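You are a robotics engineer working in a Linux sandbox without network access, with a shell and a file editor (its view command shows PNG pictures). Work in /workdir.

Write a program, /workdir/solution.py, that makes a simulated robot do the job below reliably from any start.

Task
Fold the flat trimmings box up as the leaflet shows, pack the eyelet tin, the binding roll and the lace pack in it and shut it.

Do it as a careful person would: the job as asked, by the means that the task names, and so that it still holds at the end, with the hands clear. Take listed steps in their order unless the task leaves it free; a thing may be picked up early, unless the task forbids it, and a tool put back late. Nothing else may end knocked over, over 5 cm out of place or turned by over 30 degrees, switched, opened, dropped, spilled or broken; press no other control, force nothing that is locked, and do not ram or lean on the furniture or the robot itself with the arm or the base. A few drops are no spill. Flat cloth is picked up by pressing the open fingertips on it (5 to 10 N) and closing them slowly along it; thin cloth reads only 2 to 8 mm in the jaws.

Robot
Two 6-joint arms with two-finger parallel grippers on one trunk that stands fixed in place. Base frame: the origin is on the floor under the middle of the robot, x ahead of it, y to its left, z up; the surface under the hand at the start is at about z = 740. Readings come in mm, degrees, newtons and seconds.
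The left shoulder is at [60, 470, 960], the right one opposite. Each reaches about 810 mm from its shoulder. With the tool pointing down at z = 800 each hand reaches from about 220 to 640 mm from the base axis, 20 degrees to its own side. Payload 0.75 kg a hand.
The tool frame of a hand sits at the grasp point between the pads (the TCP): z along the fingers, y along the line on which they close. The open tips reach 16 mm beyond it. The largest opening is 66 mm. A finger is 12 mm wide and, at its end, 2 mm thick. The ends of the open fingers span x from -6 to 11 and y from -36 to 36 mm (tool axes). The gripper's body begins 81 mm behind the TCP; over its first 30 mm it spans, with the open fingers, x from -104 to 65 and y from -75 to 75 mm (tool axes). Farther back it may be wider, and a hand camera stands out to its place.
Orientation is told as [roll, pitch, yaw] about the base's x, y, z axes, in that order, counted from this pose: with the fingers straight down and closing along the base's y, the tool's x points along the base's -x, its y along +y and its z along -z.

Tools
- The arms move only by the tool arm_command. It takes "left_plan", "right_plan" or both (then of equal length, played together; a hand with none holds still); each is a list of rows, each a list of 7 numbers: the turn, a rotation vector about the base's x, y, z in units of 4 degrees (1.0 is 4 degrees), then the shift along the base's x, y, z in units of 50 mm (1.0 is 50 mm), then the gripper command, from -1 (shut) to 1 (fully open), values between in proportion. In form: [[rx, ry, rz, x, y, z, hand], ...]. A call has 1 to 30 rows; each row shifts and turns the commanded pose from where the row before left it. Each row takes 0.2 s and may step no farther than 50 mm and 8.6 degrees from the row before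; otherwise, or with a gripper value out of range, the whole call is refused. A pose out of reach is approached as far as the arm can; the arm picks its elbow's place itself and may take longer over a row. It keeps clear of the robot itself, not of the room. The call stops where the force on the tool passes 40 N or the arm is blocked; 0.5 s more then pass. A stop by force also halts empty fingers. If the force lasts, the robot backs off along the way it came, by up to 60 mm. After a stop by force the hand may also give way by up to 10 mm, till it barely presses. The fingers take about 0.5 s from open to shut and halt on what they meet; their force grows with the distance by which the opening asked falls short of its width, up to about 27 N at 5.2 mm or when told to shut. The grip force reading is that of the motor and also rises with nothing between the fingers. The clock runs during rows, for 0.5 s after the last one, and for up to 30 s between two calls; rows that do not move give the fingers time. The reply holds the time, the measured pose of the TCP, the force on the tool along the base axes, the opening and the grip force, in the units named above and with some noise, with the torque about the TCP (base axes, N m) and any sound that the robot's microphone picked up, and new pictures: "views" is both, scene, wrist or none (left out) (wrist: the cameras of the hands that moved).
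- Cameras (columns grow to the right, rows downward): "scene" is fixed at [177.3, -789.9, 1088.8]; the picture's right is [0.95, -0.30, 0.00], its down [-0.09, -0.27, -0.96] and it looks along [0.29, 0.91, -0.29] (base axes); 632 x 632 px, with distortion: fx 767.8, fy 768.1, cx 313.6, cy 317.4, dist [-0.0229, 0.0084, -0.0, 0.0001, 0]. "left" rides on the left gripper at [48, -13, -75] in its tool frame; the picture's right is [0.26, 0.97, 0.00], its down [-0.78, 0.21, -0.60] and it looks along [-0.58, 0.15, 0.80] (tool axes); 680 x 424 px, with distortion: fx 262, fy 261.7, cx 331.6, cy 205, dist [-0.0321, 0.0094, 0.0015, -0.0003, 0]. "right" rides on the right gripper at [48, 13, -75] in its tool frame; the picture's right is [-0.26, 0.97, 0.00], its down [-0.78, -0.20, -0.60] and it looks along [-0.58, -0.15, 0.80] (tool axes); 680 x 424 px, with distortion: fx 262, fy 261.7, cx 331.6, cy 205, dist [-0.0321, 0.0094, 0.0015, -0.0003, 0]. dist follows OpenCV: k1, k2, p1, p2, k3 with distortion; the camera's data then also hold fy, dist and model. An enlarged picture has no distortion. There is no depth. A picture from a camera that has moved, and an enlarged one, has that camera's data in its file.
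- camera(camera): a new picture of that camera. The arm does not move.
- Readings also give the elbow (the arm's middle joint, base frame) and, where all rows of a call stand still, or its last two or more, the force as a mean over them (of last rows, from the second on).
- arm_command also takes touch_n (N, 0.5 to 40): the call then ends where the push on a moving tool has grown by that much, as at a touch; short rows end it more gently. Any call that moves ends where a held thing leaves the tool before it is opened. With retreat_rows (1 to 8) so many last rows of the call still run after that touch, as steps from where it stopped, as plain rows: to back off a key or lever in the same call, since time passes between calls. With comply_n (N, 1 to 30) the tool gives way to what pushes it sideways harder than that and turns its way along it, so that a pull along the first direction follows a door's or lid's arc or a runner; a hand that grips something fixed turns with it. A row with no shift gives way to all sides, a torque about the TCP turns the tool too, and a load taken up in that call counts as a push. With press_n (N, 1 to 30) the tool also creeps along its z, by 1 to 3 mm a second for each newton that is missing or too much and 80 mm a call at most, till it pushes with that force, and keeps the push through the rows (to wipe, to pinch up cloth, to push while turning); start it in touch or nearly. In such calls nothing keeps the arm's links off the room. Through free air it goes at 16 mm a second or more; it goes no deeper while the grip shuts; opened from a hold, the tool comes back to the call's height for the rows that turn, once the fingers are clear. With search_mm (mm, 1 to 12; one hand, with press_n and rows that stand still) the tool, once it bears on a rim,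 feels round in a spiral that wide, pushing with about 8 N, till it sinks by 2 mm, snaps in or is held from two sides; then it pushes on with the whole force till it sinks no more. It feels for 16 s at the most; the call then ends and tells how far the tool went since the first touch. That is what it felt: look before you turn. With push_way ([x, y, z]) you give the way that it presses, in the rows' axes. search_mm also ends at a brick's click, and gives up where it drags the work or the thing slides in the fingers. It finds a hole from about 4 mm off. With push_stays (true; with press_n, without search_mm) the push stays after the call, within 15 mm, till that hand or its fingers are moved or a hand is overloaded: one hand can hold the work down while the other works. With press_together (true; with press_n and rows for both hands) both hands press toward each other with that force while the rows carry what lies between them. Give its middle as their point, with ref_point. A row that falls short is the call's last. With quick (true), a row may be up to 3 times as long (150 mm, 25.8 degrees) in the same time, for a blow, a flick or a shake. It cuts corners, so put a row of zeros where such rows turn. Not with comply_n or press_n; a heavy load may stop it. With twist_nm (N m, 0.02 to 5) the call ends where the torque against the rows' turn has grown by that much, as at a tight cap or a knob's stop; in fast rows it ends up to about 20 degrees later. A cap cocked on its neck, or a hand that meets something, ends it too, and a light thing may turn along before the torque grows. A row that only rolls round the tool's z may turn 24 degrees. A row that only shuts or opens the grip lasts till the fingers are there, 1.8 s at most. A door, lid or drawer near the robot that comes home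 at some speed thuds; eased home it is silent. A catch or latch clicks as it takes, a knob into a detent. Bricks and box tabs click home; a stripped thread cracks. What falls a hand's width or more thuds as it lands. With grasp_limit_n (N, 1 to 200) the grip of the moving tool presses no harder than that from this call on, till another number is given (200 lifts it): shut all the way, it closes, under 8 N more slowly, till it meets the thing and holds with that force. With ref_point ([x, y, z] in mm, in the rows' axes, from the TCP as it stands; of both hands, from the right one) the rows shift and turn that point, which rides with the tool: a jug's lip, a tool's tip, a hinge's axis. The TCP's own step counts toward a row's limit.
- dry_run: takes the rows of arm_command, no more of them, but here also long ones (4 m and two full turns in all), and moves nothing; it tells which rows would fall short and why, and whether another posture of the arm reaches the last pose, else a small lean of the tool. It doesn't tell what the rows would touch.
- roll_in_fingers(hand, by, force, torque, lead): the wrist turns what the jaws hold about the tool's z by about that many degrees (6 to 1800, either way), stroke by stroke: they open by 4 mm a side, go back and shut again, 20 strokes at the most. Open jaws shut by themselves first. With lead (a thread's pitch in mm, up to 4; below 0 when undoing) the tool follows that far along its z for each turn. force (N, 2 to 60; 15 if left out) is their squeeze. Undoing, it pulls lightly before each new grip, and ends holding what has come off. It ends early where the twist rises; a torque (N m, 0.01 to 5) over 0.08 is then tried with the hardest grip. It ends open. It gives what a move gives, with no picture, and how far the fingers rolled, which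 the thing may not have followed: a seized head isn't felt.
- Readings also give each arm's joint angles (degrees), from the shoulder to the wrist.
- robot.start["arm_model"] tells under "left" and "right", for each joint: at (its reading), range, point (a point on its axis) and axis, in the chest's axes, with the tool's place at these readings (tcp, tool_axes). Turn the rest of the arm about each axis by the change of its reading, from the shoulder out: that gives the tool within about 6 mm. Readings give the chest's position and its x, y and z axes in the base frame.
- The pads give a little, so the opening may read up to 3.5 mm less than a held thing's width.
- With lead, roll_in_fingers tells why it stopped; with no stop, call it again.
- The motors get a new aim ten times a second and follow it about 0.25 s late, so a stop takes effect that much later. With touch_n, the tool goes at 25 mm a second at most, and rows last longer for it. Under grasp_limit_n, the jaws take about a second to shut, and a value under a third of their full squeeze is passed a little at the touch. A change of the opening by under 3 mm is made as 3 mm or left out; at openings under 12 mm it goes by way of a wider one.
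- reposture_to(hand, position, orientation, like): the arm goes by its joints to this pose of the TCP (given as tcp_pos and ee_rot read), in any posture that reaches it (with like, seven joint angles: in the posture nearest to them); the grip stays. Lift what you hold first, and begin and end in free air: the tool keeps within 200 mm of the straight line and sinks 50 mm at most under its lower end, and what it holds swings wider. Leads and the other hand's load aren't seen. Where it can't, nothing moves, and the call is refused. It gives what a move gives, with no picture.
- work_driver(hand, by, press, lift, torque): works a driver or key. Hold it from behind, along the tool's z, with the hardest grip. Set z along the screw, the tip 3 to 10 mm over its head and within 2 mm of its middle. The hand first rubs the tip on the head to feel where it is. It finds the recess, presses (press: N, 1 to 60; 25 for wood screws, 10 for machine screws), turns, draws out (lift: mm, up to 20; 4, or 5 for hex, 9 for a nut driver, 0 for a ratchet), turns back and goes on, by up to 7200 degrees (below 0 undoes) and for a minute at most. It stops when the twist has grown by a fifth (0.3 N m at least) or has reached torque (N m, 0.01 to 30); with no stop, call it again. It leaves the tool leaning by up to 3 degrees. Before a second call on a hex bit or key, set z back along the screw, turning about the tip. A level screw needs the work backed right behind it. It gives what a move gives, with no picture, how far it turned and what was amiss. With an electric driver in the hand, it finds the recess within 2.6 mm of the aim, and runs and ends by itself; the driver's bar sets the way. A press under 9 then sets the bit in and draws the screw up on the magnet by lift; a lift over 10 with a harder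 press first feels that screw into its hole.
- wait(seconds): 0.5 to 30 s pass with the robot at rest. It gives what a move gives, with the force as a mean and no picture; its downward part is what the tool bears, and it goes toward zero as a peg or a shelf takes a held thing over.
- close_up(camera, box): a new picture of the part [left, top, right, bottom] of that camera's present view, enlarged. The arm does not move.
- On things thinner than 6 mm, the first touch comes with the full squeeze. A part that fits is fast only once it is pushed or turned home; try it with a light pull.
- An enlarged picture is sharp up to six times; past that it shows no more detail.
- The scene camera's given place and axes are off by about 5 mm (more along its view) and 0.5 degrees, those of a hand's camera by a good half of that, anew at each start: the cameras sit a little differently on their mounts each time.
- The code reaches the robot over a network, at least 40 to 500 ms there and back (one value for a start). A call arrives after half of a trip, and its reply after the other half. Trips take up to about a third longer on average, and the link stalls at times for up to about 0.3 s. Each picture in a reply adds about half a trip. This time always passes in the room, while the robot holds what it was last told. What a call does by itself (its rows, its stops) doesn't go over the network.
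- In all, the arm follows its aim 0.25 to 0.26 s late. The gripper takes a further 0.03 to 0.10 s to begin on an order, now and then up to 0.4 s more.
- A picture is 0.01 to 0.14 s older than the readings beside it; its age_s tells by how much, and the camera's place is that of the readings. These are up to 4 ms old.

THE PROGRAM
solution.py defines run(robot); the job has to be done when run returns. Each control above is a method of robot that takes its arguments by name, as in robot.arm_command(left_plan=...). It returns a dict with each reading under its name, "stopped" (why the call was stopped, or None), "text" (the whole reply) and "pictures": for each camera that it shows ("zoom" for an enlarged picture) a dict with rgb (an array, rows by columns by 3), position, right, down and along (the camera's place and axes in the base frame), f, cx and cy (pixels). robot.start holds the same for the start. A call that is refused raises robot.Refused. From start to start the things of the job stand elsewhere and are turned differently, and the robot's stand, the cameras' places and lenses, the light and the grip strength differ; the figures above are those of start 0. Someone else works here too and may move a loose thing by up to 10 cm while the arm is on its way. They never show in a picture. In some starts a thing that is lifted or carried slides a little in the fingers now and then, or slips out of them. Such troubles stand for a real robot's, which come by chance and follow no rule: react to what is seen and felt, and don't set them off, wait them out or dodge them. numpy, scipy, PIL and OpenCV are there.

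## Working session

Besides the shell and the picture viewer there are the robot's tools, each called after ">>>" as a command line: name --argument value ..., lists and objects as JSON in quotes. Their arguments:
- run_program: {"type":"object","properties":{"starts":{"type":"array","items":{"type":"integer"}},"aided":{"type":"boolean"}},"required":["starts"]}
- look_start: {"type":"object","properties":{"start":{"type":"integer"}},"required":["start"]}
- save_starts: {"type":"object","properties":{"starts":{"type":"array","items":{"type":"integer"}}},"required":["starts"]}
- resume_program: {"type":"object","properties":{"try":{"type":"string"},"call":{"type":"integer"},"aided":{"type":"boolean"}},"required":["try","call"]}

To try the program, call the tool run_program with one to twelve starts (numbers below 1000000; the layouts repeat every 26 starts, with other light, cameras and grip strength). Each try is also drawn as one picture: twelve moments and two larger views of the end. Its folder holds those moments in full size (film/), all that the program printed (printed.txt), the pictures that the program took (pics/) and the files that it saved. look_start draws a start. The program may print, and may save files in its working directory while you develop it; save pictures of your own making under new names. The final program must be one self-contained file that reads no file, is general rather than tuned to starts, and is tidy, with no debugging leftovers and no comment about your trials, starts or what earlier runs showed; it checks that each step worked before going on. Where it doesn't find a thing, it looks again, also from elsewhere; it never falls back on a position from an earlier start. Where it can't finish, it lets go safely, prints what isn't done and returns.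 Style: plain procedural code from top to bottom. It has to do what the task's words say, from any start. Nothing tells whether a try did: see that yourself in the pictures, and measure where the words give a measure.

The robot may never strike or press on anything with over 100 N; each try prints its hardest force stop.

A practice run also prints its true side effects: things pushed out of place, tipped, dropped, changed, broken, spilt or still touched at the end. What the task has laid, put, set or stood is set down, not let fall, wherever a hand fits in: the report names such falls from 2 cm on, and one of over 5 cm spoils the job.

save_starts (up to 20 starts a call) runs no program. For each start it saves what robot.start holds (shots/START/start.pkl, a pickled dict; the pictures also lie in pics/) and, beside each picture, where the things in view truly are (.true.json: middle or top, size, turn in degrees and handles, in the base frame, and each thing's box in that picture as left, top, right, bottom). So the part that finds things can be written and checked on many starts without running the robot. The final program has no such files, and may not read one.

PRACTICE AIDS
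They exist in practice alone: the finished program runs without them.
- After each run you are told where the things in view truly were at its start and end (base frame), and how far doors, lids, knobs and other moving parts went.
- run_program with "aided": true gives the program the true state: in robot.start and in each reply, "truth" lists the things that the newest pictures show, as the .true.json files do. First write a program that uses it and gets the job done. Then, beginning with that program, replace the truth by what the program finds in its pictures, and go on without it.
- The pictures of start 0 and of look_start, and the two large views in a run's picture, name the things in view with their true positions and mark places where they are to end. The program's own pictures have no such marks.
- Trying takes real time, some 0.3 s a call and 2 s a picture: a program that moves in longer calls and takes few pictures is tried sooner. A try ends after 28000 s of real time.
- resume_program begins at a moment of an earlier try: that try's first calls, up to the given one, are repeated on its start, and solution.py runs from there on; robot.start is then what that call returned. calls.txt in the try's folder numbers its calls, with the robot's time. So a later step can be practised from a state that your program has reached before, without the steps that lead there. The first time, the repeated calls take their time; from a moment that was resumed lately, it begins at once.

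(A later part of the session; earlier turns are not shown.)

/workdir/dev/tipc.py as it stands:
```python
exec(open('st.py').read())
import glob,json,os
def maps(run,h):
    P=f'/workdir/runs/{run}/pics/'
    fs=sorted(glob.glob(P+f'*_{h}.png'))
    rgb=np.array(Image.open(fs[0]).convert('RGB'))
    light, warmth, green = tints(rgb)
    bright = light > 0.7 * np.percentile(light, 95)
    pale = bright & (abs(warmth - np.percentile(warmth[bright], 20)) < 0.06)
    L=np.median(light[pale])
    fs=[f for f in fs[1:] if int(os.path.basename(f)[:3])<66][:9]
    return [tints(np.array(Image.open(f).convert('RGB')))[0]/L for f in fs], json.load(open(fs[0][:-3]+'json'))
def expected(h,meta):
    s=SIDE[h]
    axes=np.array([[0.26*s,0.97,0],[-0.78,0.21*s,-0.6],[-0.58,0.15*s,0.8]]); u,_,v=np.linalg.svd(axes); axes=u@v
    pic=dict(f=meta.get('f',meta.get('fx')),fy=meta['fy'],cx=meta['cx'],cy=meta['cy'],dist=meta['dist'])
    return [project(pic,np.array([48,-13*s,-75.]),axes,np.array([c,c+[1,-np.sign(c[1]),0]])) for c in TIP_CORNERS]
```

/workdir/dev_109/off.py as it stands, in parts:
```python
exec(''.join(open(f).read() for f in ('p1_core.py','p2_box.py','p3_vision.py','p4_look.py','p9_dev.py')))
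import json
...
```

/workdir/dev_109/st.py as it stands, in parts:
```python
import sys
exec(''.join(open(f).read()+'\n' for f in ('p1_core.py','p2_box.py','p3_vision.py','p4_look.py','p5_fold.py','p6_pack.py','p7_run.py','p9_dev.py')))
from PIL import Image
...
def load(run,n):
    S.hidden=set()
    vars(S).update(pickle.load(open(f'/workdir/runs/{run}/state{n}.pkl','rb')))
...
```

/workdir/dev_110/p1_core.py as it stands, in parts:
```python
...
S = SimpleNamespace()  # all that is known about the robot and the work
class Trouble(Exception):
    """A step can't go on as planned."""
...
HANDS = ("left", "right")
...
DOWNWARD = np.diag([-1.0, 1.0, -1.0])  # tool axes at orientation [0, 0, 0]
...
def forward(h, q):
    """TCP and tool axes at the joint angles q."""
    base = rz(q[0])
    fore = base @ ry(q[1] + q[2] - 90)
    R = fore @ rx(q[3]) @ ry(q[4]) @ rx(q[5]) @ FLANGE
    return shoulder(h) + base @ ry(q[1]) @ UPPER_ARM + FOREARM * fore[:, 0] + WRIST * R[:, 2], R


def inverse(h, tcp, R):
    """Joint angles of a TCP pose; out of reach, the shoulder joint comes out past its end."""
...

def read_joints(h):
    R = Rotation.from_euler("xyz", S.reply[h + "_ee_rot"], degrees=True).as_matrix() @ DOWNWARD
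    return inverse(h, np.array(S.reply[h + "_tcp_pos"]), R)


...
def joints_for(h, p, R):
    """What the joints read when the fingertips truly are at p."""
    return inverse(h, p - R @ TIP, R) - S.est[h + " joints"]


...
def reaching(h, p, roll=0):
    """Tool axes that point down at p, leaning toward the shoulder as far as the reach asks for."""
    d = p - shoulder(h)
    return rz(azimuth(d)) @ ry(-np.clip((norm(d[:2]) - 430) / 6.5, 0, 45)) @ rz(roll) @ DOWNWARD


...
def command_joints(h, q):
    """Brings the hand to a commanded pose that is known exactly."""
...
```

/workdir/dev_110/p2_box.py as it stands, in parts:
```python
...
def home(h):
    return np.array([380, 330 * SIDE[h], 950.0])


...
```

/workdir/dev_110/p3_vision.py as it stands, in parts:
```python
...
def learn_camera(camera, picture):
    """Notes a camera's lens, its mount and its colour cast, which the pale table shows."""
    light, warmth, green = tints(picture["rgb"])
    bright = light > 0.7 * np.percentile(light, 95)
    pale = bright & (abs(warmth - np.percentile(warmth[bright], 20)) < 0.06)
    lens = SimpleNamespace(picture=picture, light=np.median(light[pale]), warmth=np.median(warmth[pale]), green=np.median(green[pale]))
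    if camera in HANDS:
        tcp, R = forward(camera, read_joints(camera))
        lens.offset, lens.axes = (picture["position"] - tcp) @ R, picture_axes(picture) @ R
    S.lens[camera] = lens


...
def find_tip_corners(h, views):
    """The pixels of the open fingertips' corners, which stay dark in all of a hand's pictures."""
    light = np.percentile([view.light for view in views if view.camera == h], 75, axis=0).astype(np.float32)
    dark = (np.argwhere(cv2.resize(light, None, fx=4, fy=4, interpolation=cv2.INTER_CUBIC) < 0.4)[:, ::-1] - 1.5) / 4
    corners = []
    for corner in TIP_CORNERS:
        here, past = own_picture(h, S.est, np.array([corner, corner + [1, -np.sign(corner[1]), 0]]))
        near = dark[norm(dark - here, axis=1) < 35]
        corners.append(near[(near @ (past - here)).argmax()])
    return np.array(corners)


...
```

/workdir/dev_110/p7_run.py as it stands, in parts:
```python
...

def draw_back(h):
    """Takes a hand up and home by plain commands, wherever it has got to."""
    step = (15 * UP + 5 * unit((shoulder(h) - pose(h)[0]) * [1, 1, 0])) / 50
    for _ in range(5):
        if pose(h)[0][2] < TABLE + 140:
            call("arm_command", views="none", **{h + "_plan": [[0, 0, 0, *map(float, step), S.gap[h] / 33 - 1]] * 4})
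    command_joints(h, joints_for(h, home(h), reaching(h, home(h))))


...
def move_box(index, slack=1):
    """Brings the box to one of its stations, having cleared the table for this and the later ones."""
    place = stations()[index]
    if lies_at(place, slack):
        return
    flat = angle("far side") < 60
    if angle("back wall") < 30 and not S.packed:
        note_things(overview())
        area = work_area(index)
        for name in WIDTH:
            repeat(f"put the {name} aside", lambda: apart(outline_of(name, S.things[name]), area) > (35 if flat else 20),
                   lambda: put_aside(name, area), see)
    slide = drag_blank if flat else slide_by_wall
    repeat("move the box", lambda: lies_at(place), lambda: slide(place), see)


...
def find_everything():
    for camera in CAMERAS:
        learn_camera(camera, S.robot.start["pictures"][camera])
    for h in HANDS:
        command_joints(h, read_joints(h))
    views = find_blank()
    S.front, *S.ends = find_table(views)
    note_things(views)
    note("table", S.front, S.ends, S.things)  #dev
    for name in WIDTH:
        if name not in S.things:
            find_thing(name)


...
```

```bash
cd /workdir/dev; python3 - <<'E'
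exec(open('st.py').read())
import glob
for f in sorted(glob.glob('/workdir/shots/*/start.pkl'),key=lambda f:int(f.split('/')[-2])):
    st=pickle.load(open(f,'rb')); S.reply=st; S.est={}
    out=[]
    for h in HANDS:
        q=read_joints(h); tcp,R=forward(h,q)
        pic=st['pictures'][h]
        off=(pic['position']-tcp)@R
        out.append(f"{h[0]} q{np.round(q)} off{off.round()} err {norm(tcp-st[h+'_tcp_pos']):.1f}")
        if norm(tcp-st[h+'_tcp_pos'])>0.5: print('   BAD',st[h+'_joint angles'],st[h+'_tcp_pos'],st[h+'_ee_rot'],st['chest position'])
    print(f.split('/')[-2],*out)
E
sed -n '/^def call/,/^def go/p' p1_core.py; sed -n '/^def home/,/^$/p' p*.py
```

```text
0 l q[-28.   4. 103.  -0.  74. -27.] off[ 49. -12. -75.] err 0.0 r q[55. 30. 56.  0. 95. 55.] off[ 48.  13. -74.] err 0.0
1 l q[-30.   2.  95.  -0.  84. -30.] off[ 49. -13. -74.] err 0.0 r q[56. 34. 48. -0. 99. 55.] off[ 48.  13. -74.] err 0.0
2 l q[-51.   9.  82.  -0.  90. -50.] off[ 48. -12. -74.] err 0.0 r q[53. 24. 79. -0. 79. 53.] off[ 48.  13. -74.] err 0.0
3 l q[-51.  13.  80.   0.  88. -51.] off[ 47. -12. -74.] err 0.0 r q[51. 13. 83. -0. 85. 51.] off[ 48.  13. -74.] err 0.0
4 l q[-38.  -3.  93.   0.  91. -38.] off[ 49. -14. -74.] err 0.0 r q[ 63.  33.  41.  -0. 107.  63.] off[ 48.  13. -74.] err 0.0
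5 l q[-40.   5.  85.   0.  91. -40.] off[ 48. -12. -75.] err 0.0 r q[53. 21. 70. -0. 90. 53.] off[ 48.  13. -75.] err 0.0
6 l q[-30.  -5.  98.   0.  87. -30.] off[ 48. -12. -74.] err 0.0 r q[57. 39. 45.  0. 97. 56.] off[ 48.  13. -74.] err 0.0
7 l q[-41.   7.  86.  -0.  88. -41.] off[ 47. -13. -75.] err 0.0 r q[44. 21. 79. -0. 82. 44.] off[ 48.  13. -74.] err 0.0
8 l q[-18.  12.  87.   0.  82. -17.] off[ 49. -13. -75.] err 0.0 r q[ 64.  46.  20.   0. 116.  64.] off[ 48.  13. -74.] err 0.0
9 l q[-31.  -1.  90.  -0.  92. -31.] off[ 48. -13. -75.] err 0.0 r q[ 63.  35.  36.   0. 110.  63.] off[ 48.  13. -74.] err 0.0
10 l q[-41.  10.  85.   0.  86. -41.] off[ 49. -12. -74.] err 0.0 r q[44. 23. 80.  0. 78. 44.] off[ 48.  13. -74.] err 0.0
11 l q[-51.  12.  84.  -0.  85. -51.] off[ 48. -14. -74.] err 0.0 r q[52. 17. 73. -0. 91. 52.] off[ 48.  13. -74.] err 0.0
12 l q[-41.  10.  82.  -0.  89. -41.] off[ 48. -14. -74.] err 0.0 r q[52. 14. 83.  0. 84. 51.] off[ 48.  13. -74.] err 0.0
13 l q[-29.  17.  80.  -0.  84. -29.] off[ 48. -13. -74.] err 0.0 r q[53. 22. 68. -0. 91. 53.] off[ 48.  13. -74.] err 0.0
14 l q[-52.  18.  67.   0.  96. -52.] off[ 49. -13. -74.] err 0.0 r q[51.  9. 76.  0. 96. 50.] off[ 48.  13. -74.] err 0.0
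15 l q[-27.  13.  85.   0.  82. -27.] off[ 47. -12. -75.] err 0.0 r q[54. 27. 59.  0. 96. 54.] off[ 48.  13. -74.] err 0.0
   BAD [63.7, 45.6, 0.0, 15.6, 0.1, 119.7, 63.4] [288.2, -7.3, 1072.0] [-0.8, 0.4, 0.3] [0.0, 0.0, 959.9]
112 l q[-20.  -8. 105.   0.  84. -20.] off[ 50. -12. -74.] err 0.0 r q[ 64.  49.  17.   0. 119.  63.] off[  54.    1. -107.] err 35.0
def call(name, **arguments):
    S.calls += 1  #dev
    try:
        reply = getattr(S.robot, name)(**arguments)
    except S.robot.Refused as refusal:
        S.calls -= 1  #dev
        raise Trouble(f"{name} was refused: {refusal}")
    if "left_tcp_pos" in reply:
        S.reply = reply
    S.clicks += sum(line.count("click") for line in reply["text"].split("\n") if "heard" in line)
    took(reply)  #dev
    return reply


def command_joints(h, q):
    """Brings the hand to a commanded pose that is known exactly."""
    tcp, R = forward(h, q)
    tcp, angles = np.round(tcp), np.round(Rotation.from_matrix(R @ DOWNWARD).as_euler("xyz", degrees=True))
    S.command[h] = inverse(h, tcp, Rotation.from_euler("xyz", angles, degrees=True).as_matrix() @ DOWNWARD)
    as_read = S.command[h] * [-SIDE[h], 1, 1, -SIDE[h], 1, -SIDE[h]]  # the left arm counts its turning joints the other way
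    call("reposture_to", hand=h, position=list(tcp), orientation=list(angles), like=list(np.insert(as_read, 2, 0)))
    S.goal[h], S.bias[h] = [*pose(h), ZERO], np.zeros(6)
    S.lost.discard(h)


def go(paths, step=25, swivel=6, **options):
def home(h):
    return np.array([380, 330 * SIDE[h], 950.0])
```

```bash
cd /workdir/dev; python3 - <<'E'
def sub(f,a,b):
    s=open(f).read(); assert s.count(a)==1,(f,a,s.count(a)); open(f,'w').write(s.replace(a,b))
sub('p1_core.py','''def read_joints(h):
    R = Rotation.from_euler("xyz", S.reply[h + "_ee_rot"], degrees=True).as_matrix() @ DOWNWARD
    return inverse(h, np.array(S.reply[h + "_tcp_pos"]), R)
''','''def read_tool(h):
    """TCP and tool axes as they are read."""
    return np.array(S.reply[h + "_tcp_pos"]), Rotation.from_euler("xyz", S.reply[h + "_ee_rot"], degrees=True).as_matrix() @ DOWNWARD


def read_joints(h):
    return inverse(h, *read_tool(h))
''')
sub('p3_vision.py','tcp, R = forward(camera, read_joints(camera))','tcp, R = read_tool(camera)')
sub('p3_vision.py','''        near = dark[norm(dark - here, axis=1) < 35]
''','''        near = dark[norm(dark - here, axis=1) < 35]
        if not len(near):
            raise Trouble(f"the {h} camera doesn't show the fingertips")
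''')
sub('p7_run.py','''def draw_back(h):''','''def go_home(h):
    command_joints(h, joints_for(h, home(h), reaching(h, home(h))))


def draw_back(h):''')
sub('p7_run.py','''S.gap[h] / 33 - 1]] * 4})
    command_joints(h, joints_for(h, home(h), reaching(h, home(h))))
''','''S.gap[h] / 33 - 1]] * 4})
    go_home(h)
''')
sub('p7_run.py','''        command_joints(h, read_joints(h))
''','''        go_home(h)
''')
sub('p7_run.py','lambda: slide(place), see)','lambda: slide(place), see, tries=8)')
E
python3 - <<'E'
exec(open('tipc.py').read())
np.set_printoptions(precision=2)
for d in sorted(glob.glob('/workdir/runs/1[01][0479]_start*')):
    run=os.path.basename(d); out=[]
    try:
      for h in HANDS:
        M,meta=maps(run,h); light=np.percentile(M,75,axis=0).astype(np.float32); big=cv2.resize(light,None,fx=4,fy=4,interpolation=cv2.INTER_CUBIC)
        for here,past in expected(h,meta):
            c=[]
            for th in (0.4,0.47,0.54):
                dark=(np.argwhere(big<th)[:,::-1]-1.5)/4; near=dark[norm(dark-here,axis=1)<35]; c.append(near[(near@(past-here)).argmax()])
            x,y=here.round().astype(int)
            out.append(f"{norm(c[1]-c[0]):.1f}/{norm(c[2]-c[1]):.1f}")
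    except Exception as e: out.append(repr(e)[:30])
    print(run,*out)
E
cd ../runs; for d in 110_start*; do [ -f $d/log.txt ] && { echo -n "$d: "; awk '/== shut the lid/{f=1} f' $d/log.txt | grep -E " down |pressed|TROUBLE|STOP|flush" | tail -n 3 | cut -d' ' -f3- | sed 's/ g [0-9.]*//' | tr '\n' ';'; echo " refolds $(grep -c 'back ear in' $d/log.txt) shuts $(grep -c '== shut' $d/log.txt)"; }; done; grep -h "TROUBLE\|BAD\|STOP" 110_start*/log.txt | cut -c1-120
```

```text
100_start14 IndexError('list index out of 
104_start27 0.4/0.2 0.2/0.5 0.6/0.6 0.5/0.2
104_start28 0.4/0.2 0.6/0.4 0.4/0.2 0.4/0.4
104_start30 0.4/0.2 0.5/0.2 0.4/0.8 0.5/0.5
104_start31 0.6/0.4 0.6/0.5 0.2/0.4 0.4/0.4
104_start32 0.8/0.2 0.4/0.2 0.4/0.2 0.4/0.2
104_start33 0.2/0.2 0.4/0.5 0.5/0.2 0.2/0.2
104_start35 0.2/0.8 0.2/0.4 0.6/0.6 0.6/0.4
104_start36 0.7/0.6 0.4/0.5 0.4/0.2 0.2/0.2
104_start37 0.2/0.8 0.4/0.4 0.4/0.4 0.2/0.2
104_start38 0.2/0.2 0.6/0.4 0.4/0.5 0.2/0.8
104_start40 0.4/0.5 0.4/0.2 0.4/0.6 0.4/0.2
104_start41 0.2/0.4 0.4/0.2 0.4/0.6 0.4/0.2
107_start52 0.4/0.6 0.4/0.4 0.4/0.5 0.2/0.2
107_start54 0.5/0.2 0.4/0.5 0.4/0.2 0.2/0.2
107_start55 0.6/0.2 0.5/0.6 0.5/0.4 0.4/0.2
107_start57 0.5/0.2 0.5/0.6 0.4/0.4 0.2/0.4
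107_start58 0.4/0.2 0.2/0.5 0.6/0.4 0.4/0.7
107_start60 0.4/0.4 0.4/0.5 0.6/0.6 0.5/0.4
107_start61 0.6/0.6 0.6/0.5 0.2/0.4 0.2/0.5
107_start63 0.2/0.2 0.4/0.5 0.4/0.2 0.2/0.4
107_start64 0.2/0.2 0.2/0.2 0.2/0.2 0.4/0.5
107_start65 0.4/0.6 0.5/0.5 0.5/0.2 0.4/0.2
107_start66 0.2/0.2 0.5/0.2 0.2/0.2 0.2/0.2
107_start67 0.2/0.2 0.5/0.5 0.5/0.5 0.4/0.4
109_start16 0.4/0.2 0.4/0.2 0.4/0.4 0.6/0.2
109_start17 0.4/0.2 0.4/0.4 0.4/0.5 0.2/0.2
109_start18 0.4/0.4 0.6/0.6 0.8/0.2 0.4/0.2
109_start19 0.2/0.2 0.4/0.4 0.5/0.6 0.7/0.4
109_start20 0.2/0.2 0.2/0.5 0.5/0.2 0.2/0.2
109_start21 0.4/0.4 0.4/0.4 0.4/0.2 0.4/0.5
109_start22 0.2/0.4 0.8/0.4 0.4/0.2 0.2/0.2
109_start23 0.2/0.2 0.5/0.5 0.4/0.5 0.5/0.2
109_start24 0.2/0.2 0.2/0.5 0.6/0.4 0.5/0.6
109_start25 0.6/0.4 0.5/0.4 0.2/0.2 0.2/0.5
109_start63 0.2/0.2 0.4/0.4 0.4/0.2 0.2/0.4
109_start65 0.4/0.6 0.5/0.5 0.5/0.2 0.4/0.2
110_start104 0.4/0.4 0.5/0.4 0.2/0.2 0.2/0.2
110_start107 0.8/0.2 0.5/0.5 0.2/0.8 0.2/0.2
110_start112 0.5/0.2 0.4/0.2 0.2/0.2 0.2/0.2
110_start115 0.2/0.4 0.4/0.5 0.6/0.5 0.5/0.4
110_start116 0.6/0.4 0.4/0.4 0.4/0.2 0.4/0.2
110_start117 0.4/0.4 0.5/0.5 0.4/0.2 0.2/0.2
110_start118 0.2/0.2 0.2/0.2 0.2/0.2 0.2/0.2
110_start119 0.5/0.2 0.5/0.2 0.5/0.6 0.4/0.2
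110_start123 0.5/0.2 0.6/0.5 0.6/0.4 0.4/0.4
110_start125 0.2/0.2 0.5/0.5 0.2/0.2 0.4/0.2
110_start18 0.4/0.4 0.6/0.6 0.6/0.2 0.4/0.2
110_start24 0.2/0.2 0.2/0.8 0.5/0.4 0.4/0.6
110_start104: down 78.8 [ 0 -30 63] [ 0 -51 48] err [0 -3 2];pressed [ 1 -30 46] [ 0 -79 48] err [0 0 -1];382.9; refolds 2 shuts 1
110_start107: down 78.7 [ 0 -31 60] [-1 -51 45] err [0 -3 -2];pressed [-2 -31 46] [-2 -81 48] err [-2 0 -1];239.9; refolds 2 shuts 1
110_start115: down 79.1 [-2 -47 47] [-2 -26 62] err [-2 1 0];pressed [-2 -76 48] [-2 -26 45] err [0 0 -1];669.5; refolds 2 shuts 1
110_start116: down 78.8 [ 1 -29 64] [ 1 -50 50] err [1 -1 3];pressed [ 0 -28 46] [ 0 -78 48] err [-1 1 -1];168.2; refolds 2 shuts 1
110_start117: down 78.7 [-1 -25 63] [-1 -47 47] err [-1 2 1];pressed [-2 -25 46] [-1 -75 48] err [-1 0 -1];503.1; refolds 3 shuts 1
110_start118: down 78.7 [ 1 -27 64] [ 1 -48 49] err [1 1 2];pressed [ 0 -28 45] [ 0 -78 48] err [-1 -1 -1];426.5; refolds 2 shuts 1
110_start119: down 78.7 [ 0 -30 61] [ 0 -51 47] err [0 -2 0];pressed [-1 -31 45] [-1 -81 48] err [-1 -1 -1];552.5; refolds 3 shuts 1
110_start123: down 79.1 [-2 -49 46] [-1 -27 62] err [-2 0 0];pressed [-4 -77 47] [-4 -26 45] err [-2 1 -2];1395.6; refolds 3 shuts 1
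110_start125: down 78.6 [ 0 -53 46] [ 0 -32 60] err [0 -4 -1];pressed [-1 -83 47] [-1 -33 44] err [-2 -1 -2];560.7; refolds 2 shuts 1
110_start18: down 78.9 [ 1 -50 47] [ 1 -30 61] err [1 -2 0];pressed [ 0 -81 48] [ 0 -32 45] err [0 -2 -1];982.2; refolds 2 shuts 1
110_start24: down 79.1 [-1 -46 47] [-1 -25 63] err [-1 2 1];pressed [-2 -75 48] [-1 -25 46] err [0 0 -1];685.4; refolds 3 shuts 1
406 STOP stopped in row 3 (right hand): the held thing left the tool; the commanded pose is now the measured one ()
409 STOP stopped in row 3 (right hand): the held thing left the tool; the commanded pose is now the measured one ()
410 STOP stopped in row 1 (right hand): the held thing left the tool; the commanded pose is now the measured one ()
438 STOP stopped in row 3 (left hand): the held thing left the tool; the commanded pose is now the measured one ()
440 STOP stopped in row 1 (left hand): the held thing left the tool; the commanded pose is now the measured one ()
668 TROUBLE the eyelet tin was missed
680 STOP None (left hand out of reach, approached as far as the arm can: row 1 (row 1: the arm would meet the robot's bo
680 TROUBLE left hand out of reach, approached as far as the arm can: row 1 (row 1: the arm would meet the robot's body;
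162 TROUBLE could not move the box
588 STOP stopped in row 3 (right hand): the held thing left the tool; the commanded pose is now the measured one ()
249 STOP stopped in row 2 (left hand): the force on the tool passed its limit at 40 N (the readings are from after the s
249 TROUBLE stopped in row 2 (left hand): the force on the tool passed its limit at 40 N (the readings are from after th
60 TROUBLE the eyelet tin was missed
473 STOP stopped in row 3 (left hand): the held thing left the tool; the commanded pose is now the measured one ()
```

```bash
cd /workdir/dev && ls && cat build.sh && wc -l p*.py && grep -n "find_tip_corners" -A32 p3_vision.py p4_look.py | head -120
```

```text
allsteps.py
build.sh
c1.py
c2.py
c3.py
e1.py
e10.py
e11.py
e12.py
e13.py
e14.py
e15.py
e16.py
e17.py
e18.py
e19.py
e2.py
e20.py
e21.py
e22.py
e23.py
e24.py
e25.py
e26.py
e27.py
e28.py
e29.py
e3.py
e30.py
e31.py
e32.py
e33.py
e34.py
e35.py
e36.py
e37.py
e38.py
e39.py
e4.py
e40.py
e41.py
e42.py
e43.py
e44.py
e45.py
e46.py
e47.py
e48.py
e49.py
e5.py
e50.py
e51.py
e52.py
e53.py
e54.py
e55.py
e6.py
e7.py
e8.py
e9.py
fake.py
fit0.py
kin0.py
lg.sh
lib0.py
lib1.py
lib2.py
lib3.py
lib4.py
lib5.py
lv.py
mont.py
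off.py
p1_core.py
p2_box.py
p3_vision.py
p4_look.py
p5_fold.py
p6_pack.py
p7_run.py
p9_dev.py
ped.py
scan.py
scan2.py
scan3.py
st.py
steps.py
t1.py
t10.py
t11.py
t12.py
t13.py
t14.py
t15.py
t16.py
t17.py
t18.py
t2.py
t3.py
t4.py
t5.py
t6.py
t7.py
t8.py
t9.py
tipc.py
top.py
vis0.py
x1.py
x2.py
x3.py
#!/bin/bash
# usage: build.sh [final] | build.sh 'python lines appended'
cd /workdir/dev
if [ "$1" = final ]; then
  for f in p1_core p2_box p3_vision p4_look p5_fold p6_pack p7_run; do grep -v '#dev$' $f.py; printf '\n\n'; done | python3 -c "import sys,re; s=sys.stdin.read(); print(re.sub(r'\n{4,}','\n\n\n',s).rstrip())" > ../solution.py
else
  for f in p1_core p2_box p3_vision p4_look p5_fold p6_pack p7_run p9_dev; do cat $f.py; printf '\n\n'; done > ../solution.py
  printf '%s\n' "$@" >> ../solution.py
fi
python3 -m py_compile ../solution.py && rm -rf ../__pycache__; wc -l ../solution.py
  364 p1_core.py
  204 p2_box.py
  340 p3_vision.py
  161 p4_look.py
  571 p5_fold.py
  220 p6_pack.py
  228 p7_run.py
   74 p9_dev.py
   12 ped.py
 2174 total
p3_vision.py:310:def find_tip_corners(h, views):
p3_vision.py-311-    """The pixels of the open fingertips' corners, which stay dark in all of a hand's pictures."""
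p3_vision.py-312-    light = np.percentile([view.light for view in views if view.camera == h], 75, axis=0).astype(np.float32)
p3_vision.py-313-    dark = (np.argwhere(cv2.resize(light, None, fx=4, fy=4, interpolation=cv2.INTER_CUBIC) < 0.4)[:, ::-1] - 1.5) / 4
p3_vision.py-314-    corners = []
p3_vision.py-315-    for corner in TIP_CORNERS:
p3_vision.py-316-        here, past = own_picture(h, S.est, np.array([corner, corner + [1, -np.sign(corner[1]), 0]]))
p3_vision.py-317-        near = dark[norm(dark - here, axis=1) < 35]
p3_vision.py-318-        if not len(near):
p3_vision.py-319-            raise Trouble(f"the {h} camera doesn't show the fingertips")
p3_vision.py-320-        corners.append(near[(near @ (past - here)).argmax()])
p3_vision.py-321-    return np.array(corners)
p3_vision.py-322-
p3_vision.py-323-
p3_vision.py-324-CALIBRATION = {**{h + " joints": 3 for h in HANDS}, **{h + " camera": [3, 3, 3, 0.35, 0.35, 0.35] for h in HANDS},
p3_vision.py-325-               "scene camera": [6, 6, 6, 0.5, 0.5, 0.5], "box": 50}
p3_vision.py-326-
p3_vision.py-327-
p3_vision.py-328-def fit_box(views, est, folds, guesses=()):
p3_vision.py-329-    """Fits the box's place and its free folds; the named folds may stand at any angle, or as in one of the guesses."""
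p3_vision.py-330-    if guesses:
p3_vision.py-331-        est = likeliest(views, [est] + [folded(est, guess) for guess in guesses], "floor")
p3_vision.py-332-    for rough in (True, False):
p3_vision.py-333-        for name in folds:
p3_vision.py-334-            angles = range(-48 if "ear" in name else 0, 115, 8 if rough else 4)
p3_vision.py-335-            est = likeliest(views, [est] + [folded(est, {name: a}) for a in angles], name)
p3_vision.py-336-        if rough:
p3_vision.py-337-            est = slide_box(views, est)
p3_vision.py-338-        spread = {name: 8 if name in folds else 4 for name in FOLDS if name not in S.fixed}
p3_vision.py-339-        est = refine(views, est, {"box": [10, 10, 4], **spread}, (10, 6, 4) if rough else (4, 3, 3))
p3_vision.py-340-    return est
--
p4_look.py:104:        corners = {h: find_tip_corners(h, views) for h in HANDS}
p4_look.py-105-        S.est = refine(views, S.est, CALIBRATION, (50, 40, 30, 20, 12, 7, 4, 3, 3),
p4_look.py-106-                       lambda est: np.ravel([own_picture(h, est, TIP_CORNERS) - corners[h] for h in HANDS]) / 0.7)
p4_look.py-107-        for h in HANDS:
p4_look.py-108-            S.goal[h] = [*pose(h), ZERO]
p4_look.py-109-        report("blank", views)  #dev
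p4_look.py-110-        if agreement(views, S.est)[0] > 0.72:
p4_look.py-111-            return views
p4_look.py-112-    raise Trouble("the blank was not found")
p4_look.py-113-
p4_look.py-114-
p4_look.py-115-def fit_views(views, folds, guesses=()):
p4_look.py-116-    """Takes over the fit to these views if it is a good one."""
p4_look.py-117-    def doubtful(est):
p4_look.py-118-        return [name for name in FOLDS if name not in S.fixed and (found := agreement(views, est, [name]))[0] < 0.25 and found[1] > 25]
p4_look.py-119-
p4_look.py-120-    est = fit_box(views, S.est, folds, guesses)
p4_look.py-121-    if doubts := doubtful(est):
p4_look.py-122-        note("doubts", doubts)  #dev
p4_look.py-123-        est = max(est, fit_box(views, est, doubts), key=lambda trial: agreement(views, trial)[0])
p4_look.py-124-    if good := agreement(views, est)[0] > 0.55:
p4_look.py-125-        S.est = est
p4_look.py-126-    report("see" if good else "BAD", views, est)  #dev
p4_look.py-127-    return good
p4_look.py-128-
p4_look.py-129-
p4_look.py-130-def see(*folds, guesses=()):
p4_look.py-131-    """Looks at the box, also from elsewhere if need be, and brings its estimate up to date; the named folds have moved."""
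p4_look.py-132-    for h in HANDS:
p4_look.py-133-        park(h)
p4_look.py-134-    S.views = [close_view(camera, box_points(), 40) for camera in CAMERAS]
p4_look.py-135-    if fit_views(S.views, folds, guesses):
p4_look.py-136-        return
```

```bash
cd /workdir/dev && sed -i 's/interpolation=cv2.INTER_CUBIC) < 0.4)\[:, ::-1\]/interpolation=cv2.INTER_CUBIC) < 0.43)[:, ::-1]/' p3_vision.py && ./build.sh 'CAP=3000; VERBOSE={5:1,7:1}' && (time timeout 200 python3 -u fake.py '[0,2]' q) 2>&1 | tail -20; ./build.sh final; grep -n "note(\|trace\|ABORT\|report(\|#dev\|open(" ../solution.py | head
```

```text
2179 ../solution.py
0 1 | mtb choose ((left 1 25 1)) 5.3 | ftfsu choose ((1 35 -1) (-10 -45 90)) 2.9 | mtb choose (R) 3.8 | mtb choose (R) 3.8 | rtbw choose (-1 20 1) 3.5 | ptet choose (20 1 110.0 50.0) 2.7 | ptet choose (20 1 110.0 50.0) 2.7 | ptbr choose (20 1 -40.0 65.0) 2.3 | ptbr choose (20 1 -40.0 65.0) 2.3 The box is folded, packed and shut.
2 -1 | mtb choose ((right 1 25 1)) 5.3 | ftfsu choose ((1 35 -1) (-10 -45 90)) 2.9 | mtb choose (R) 3.8 | mtb choose (R) 3.8 | rtbw choose (-1 20 1) 3.5 The box is folded, packed and shut.

real	1m37.423s
user	1m37.394s
sys	0m0.088s
2051 ../solution.py
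```

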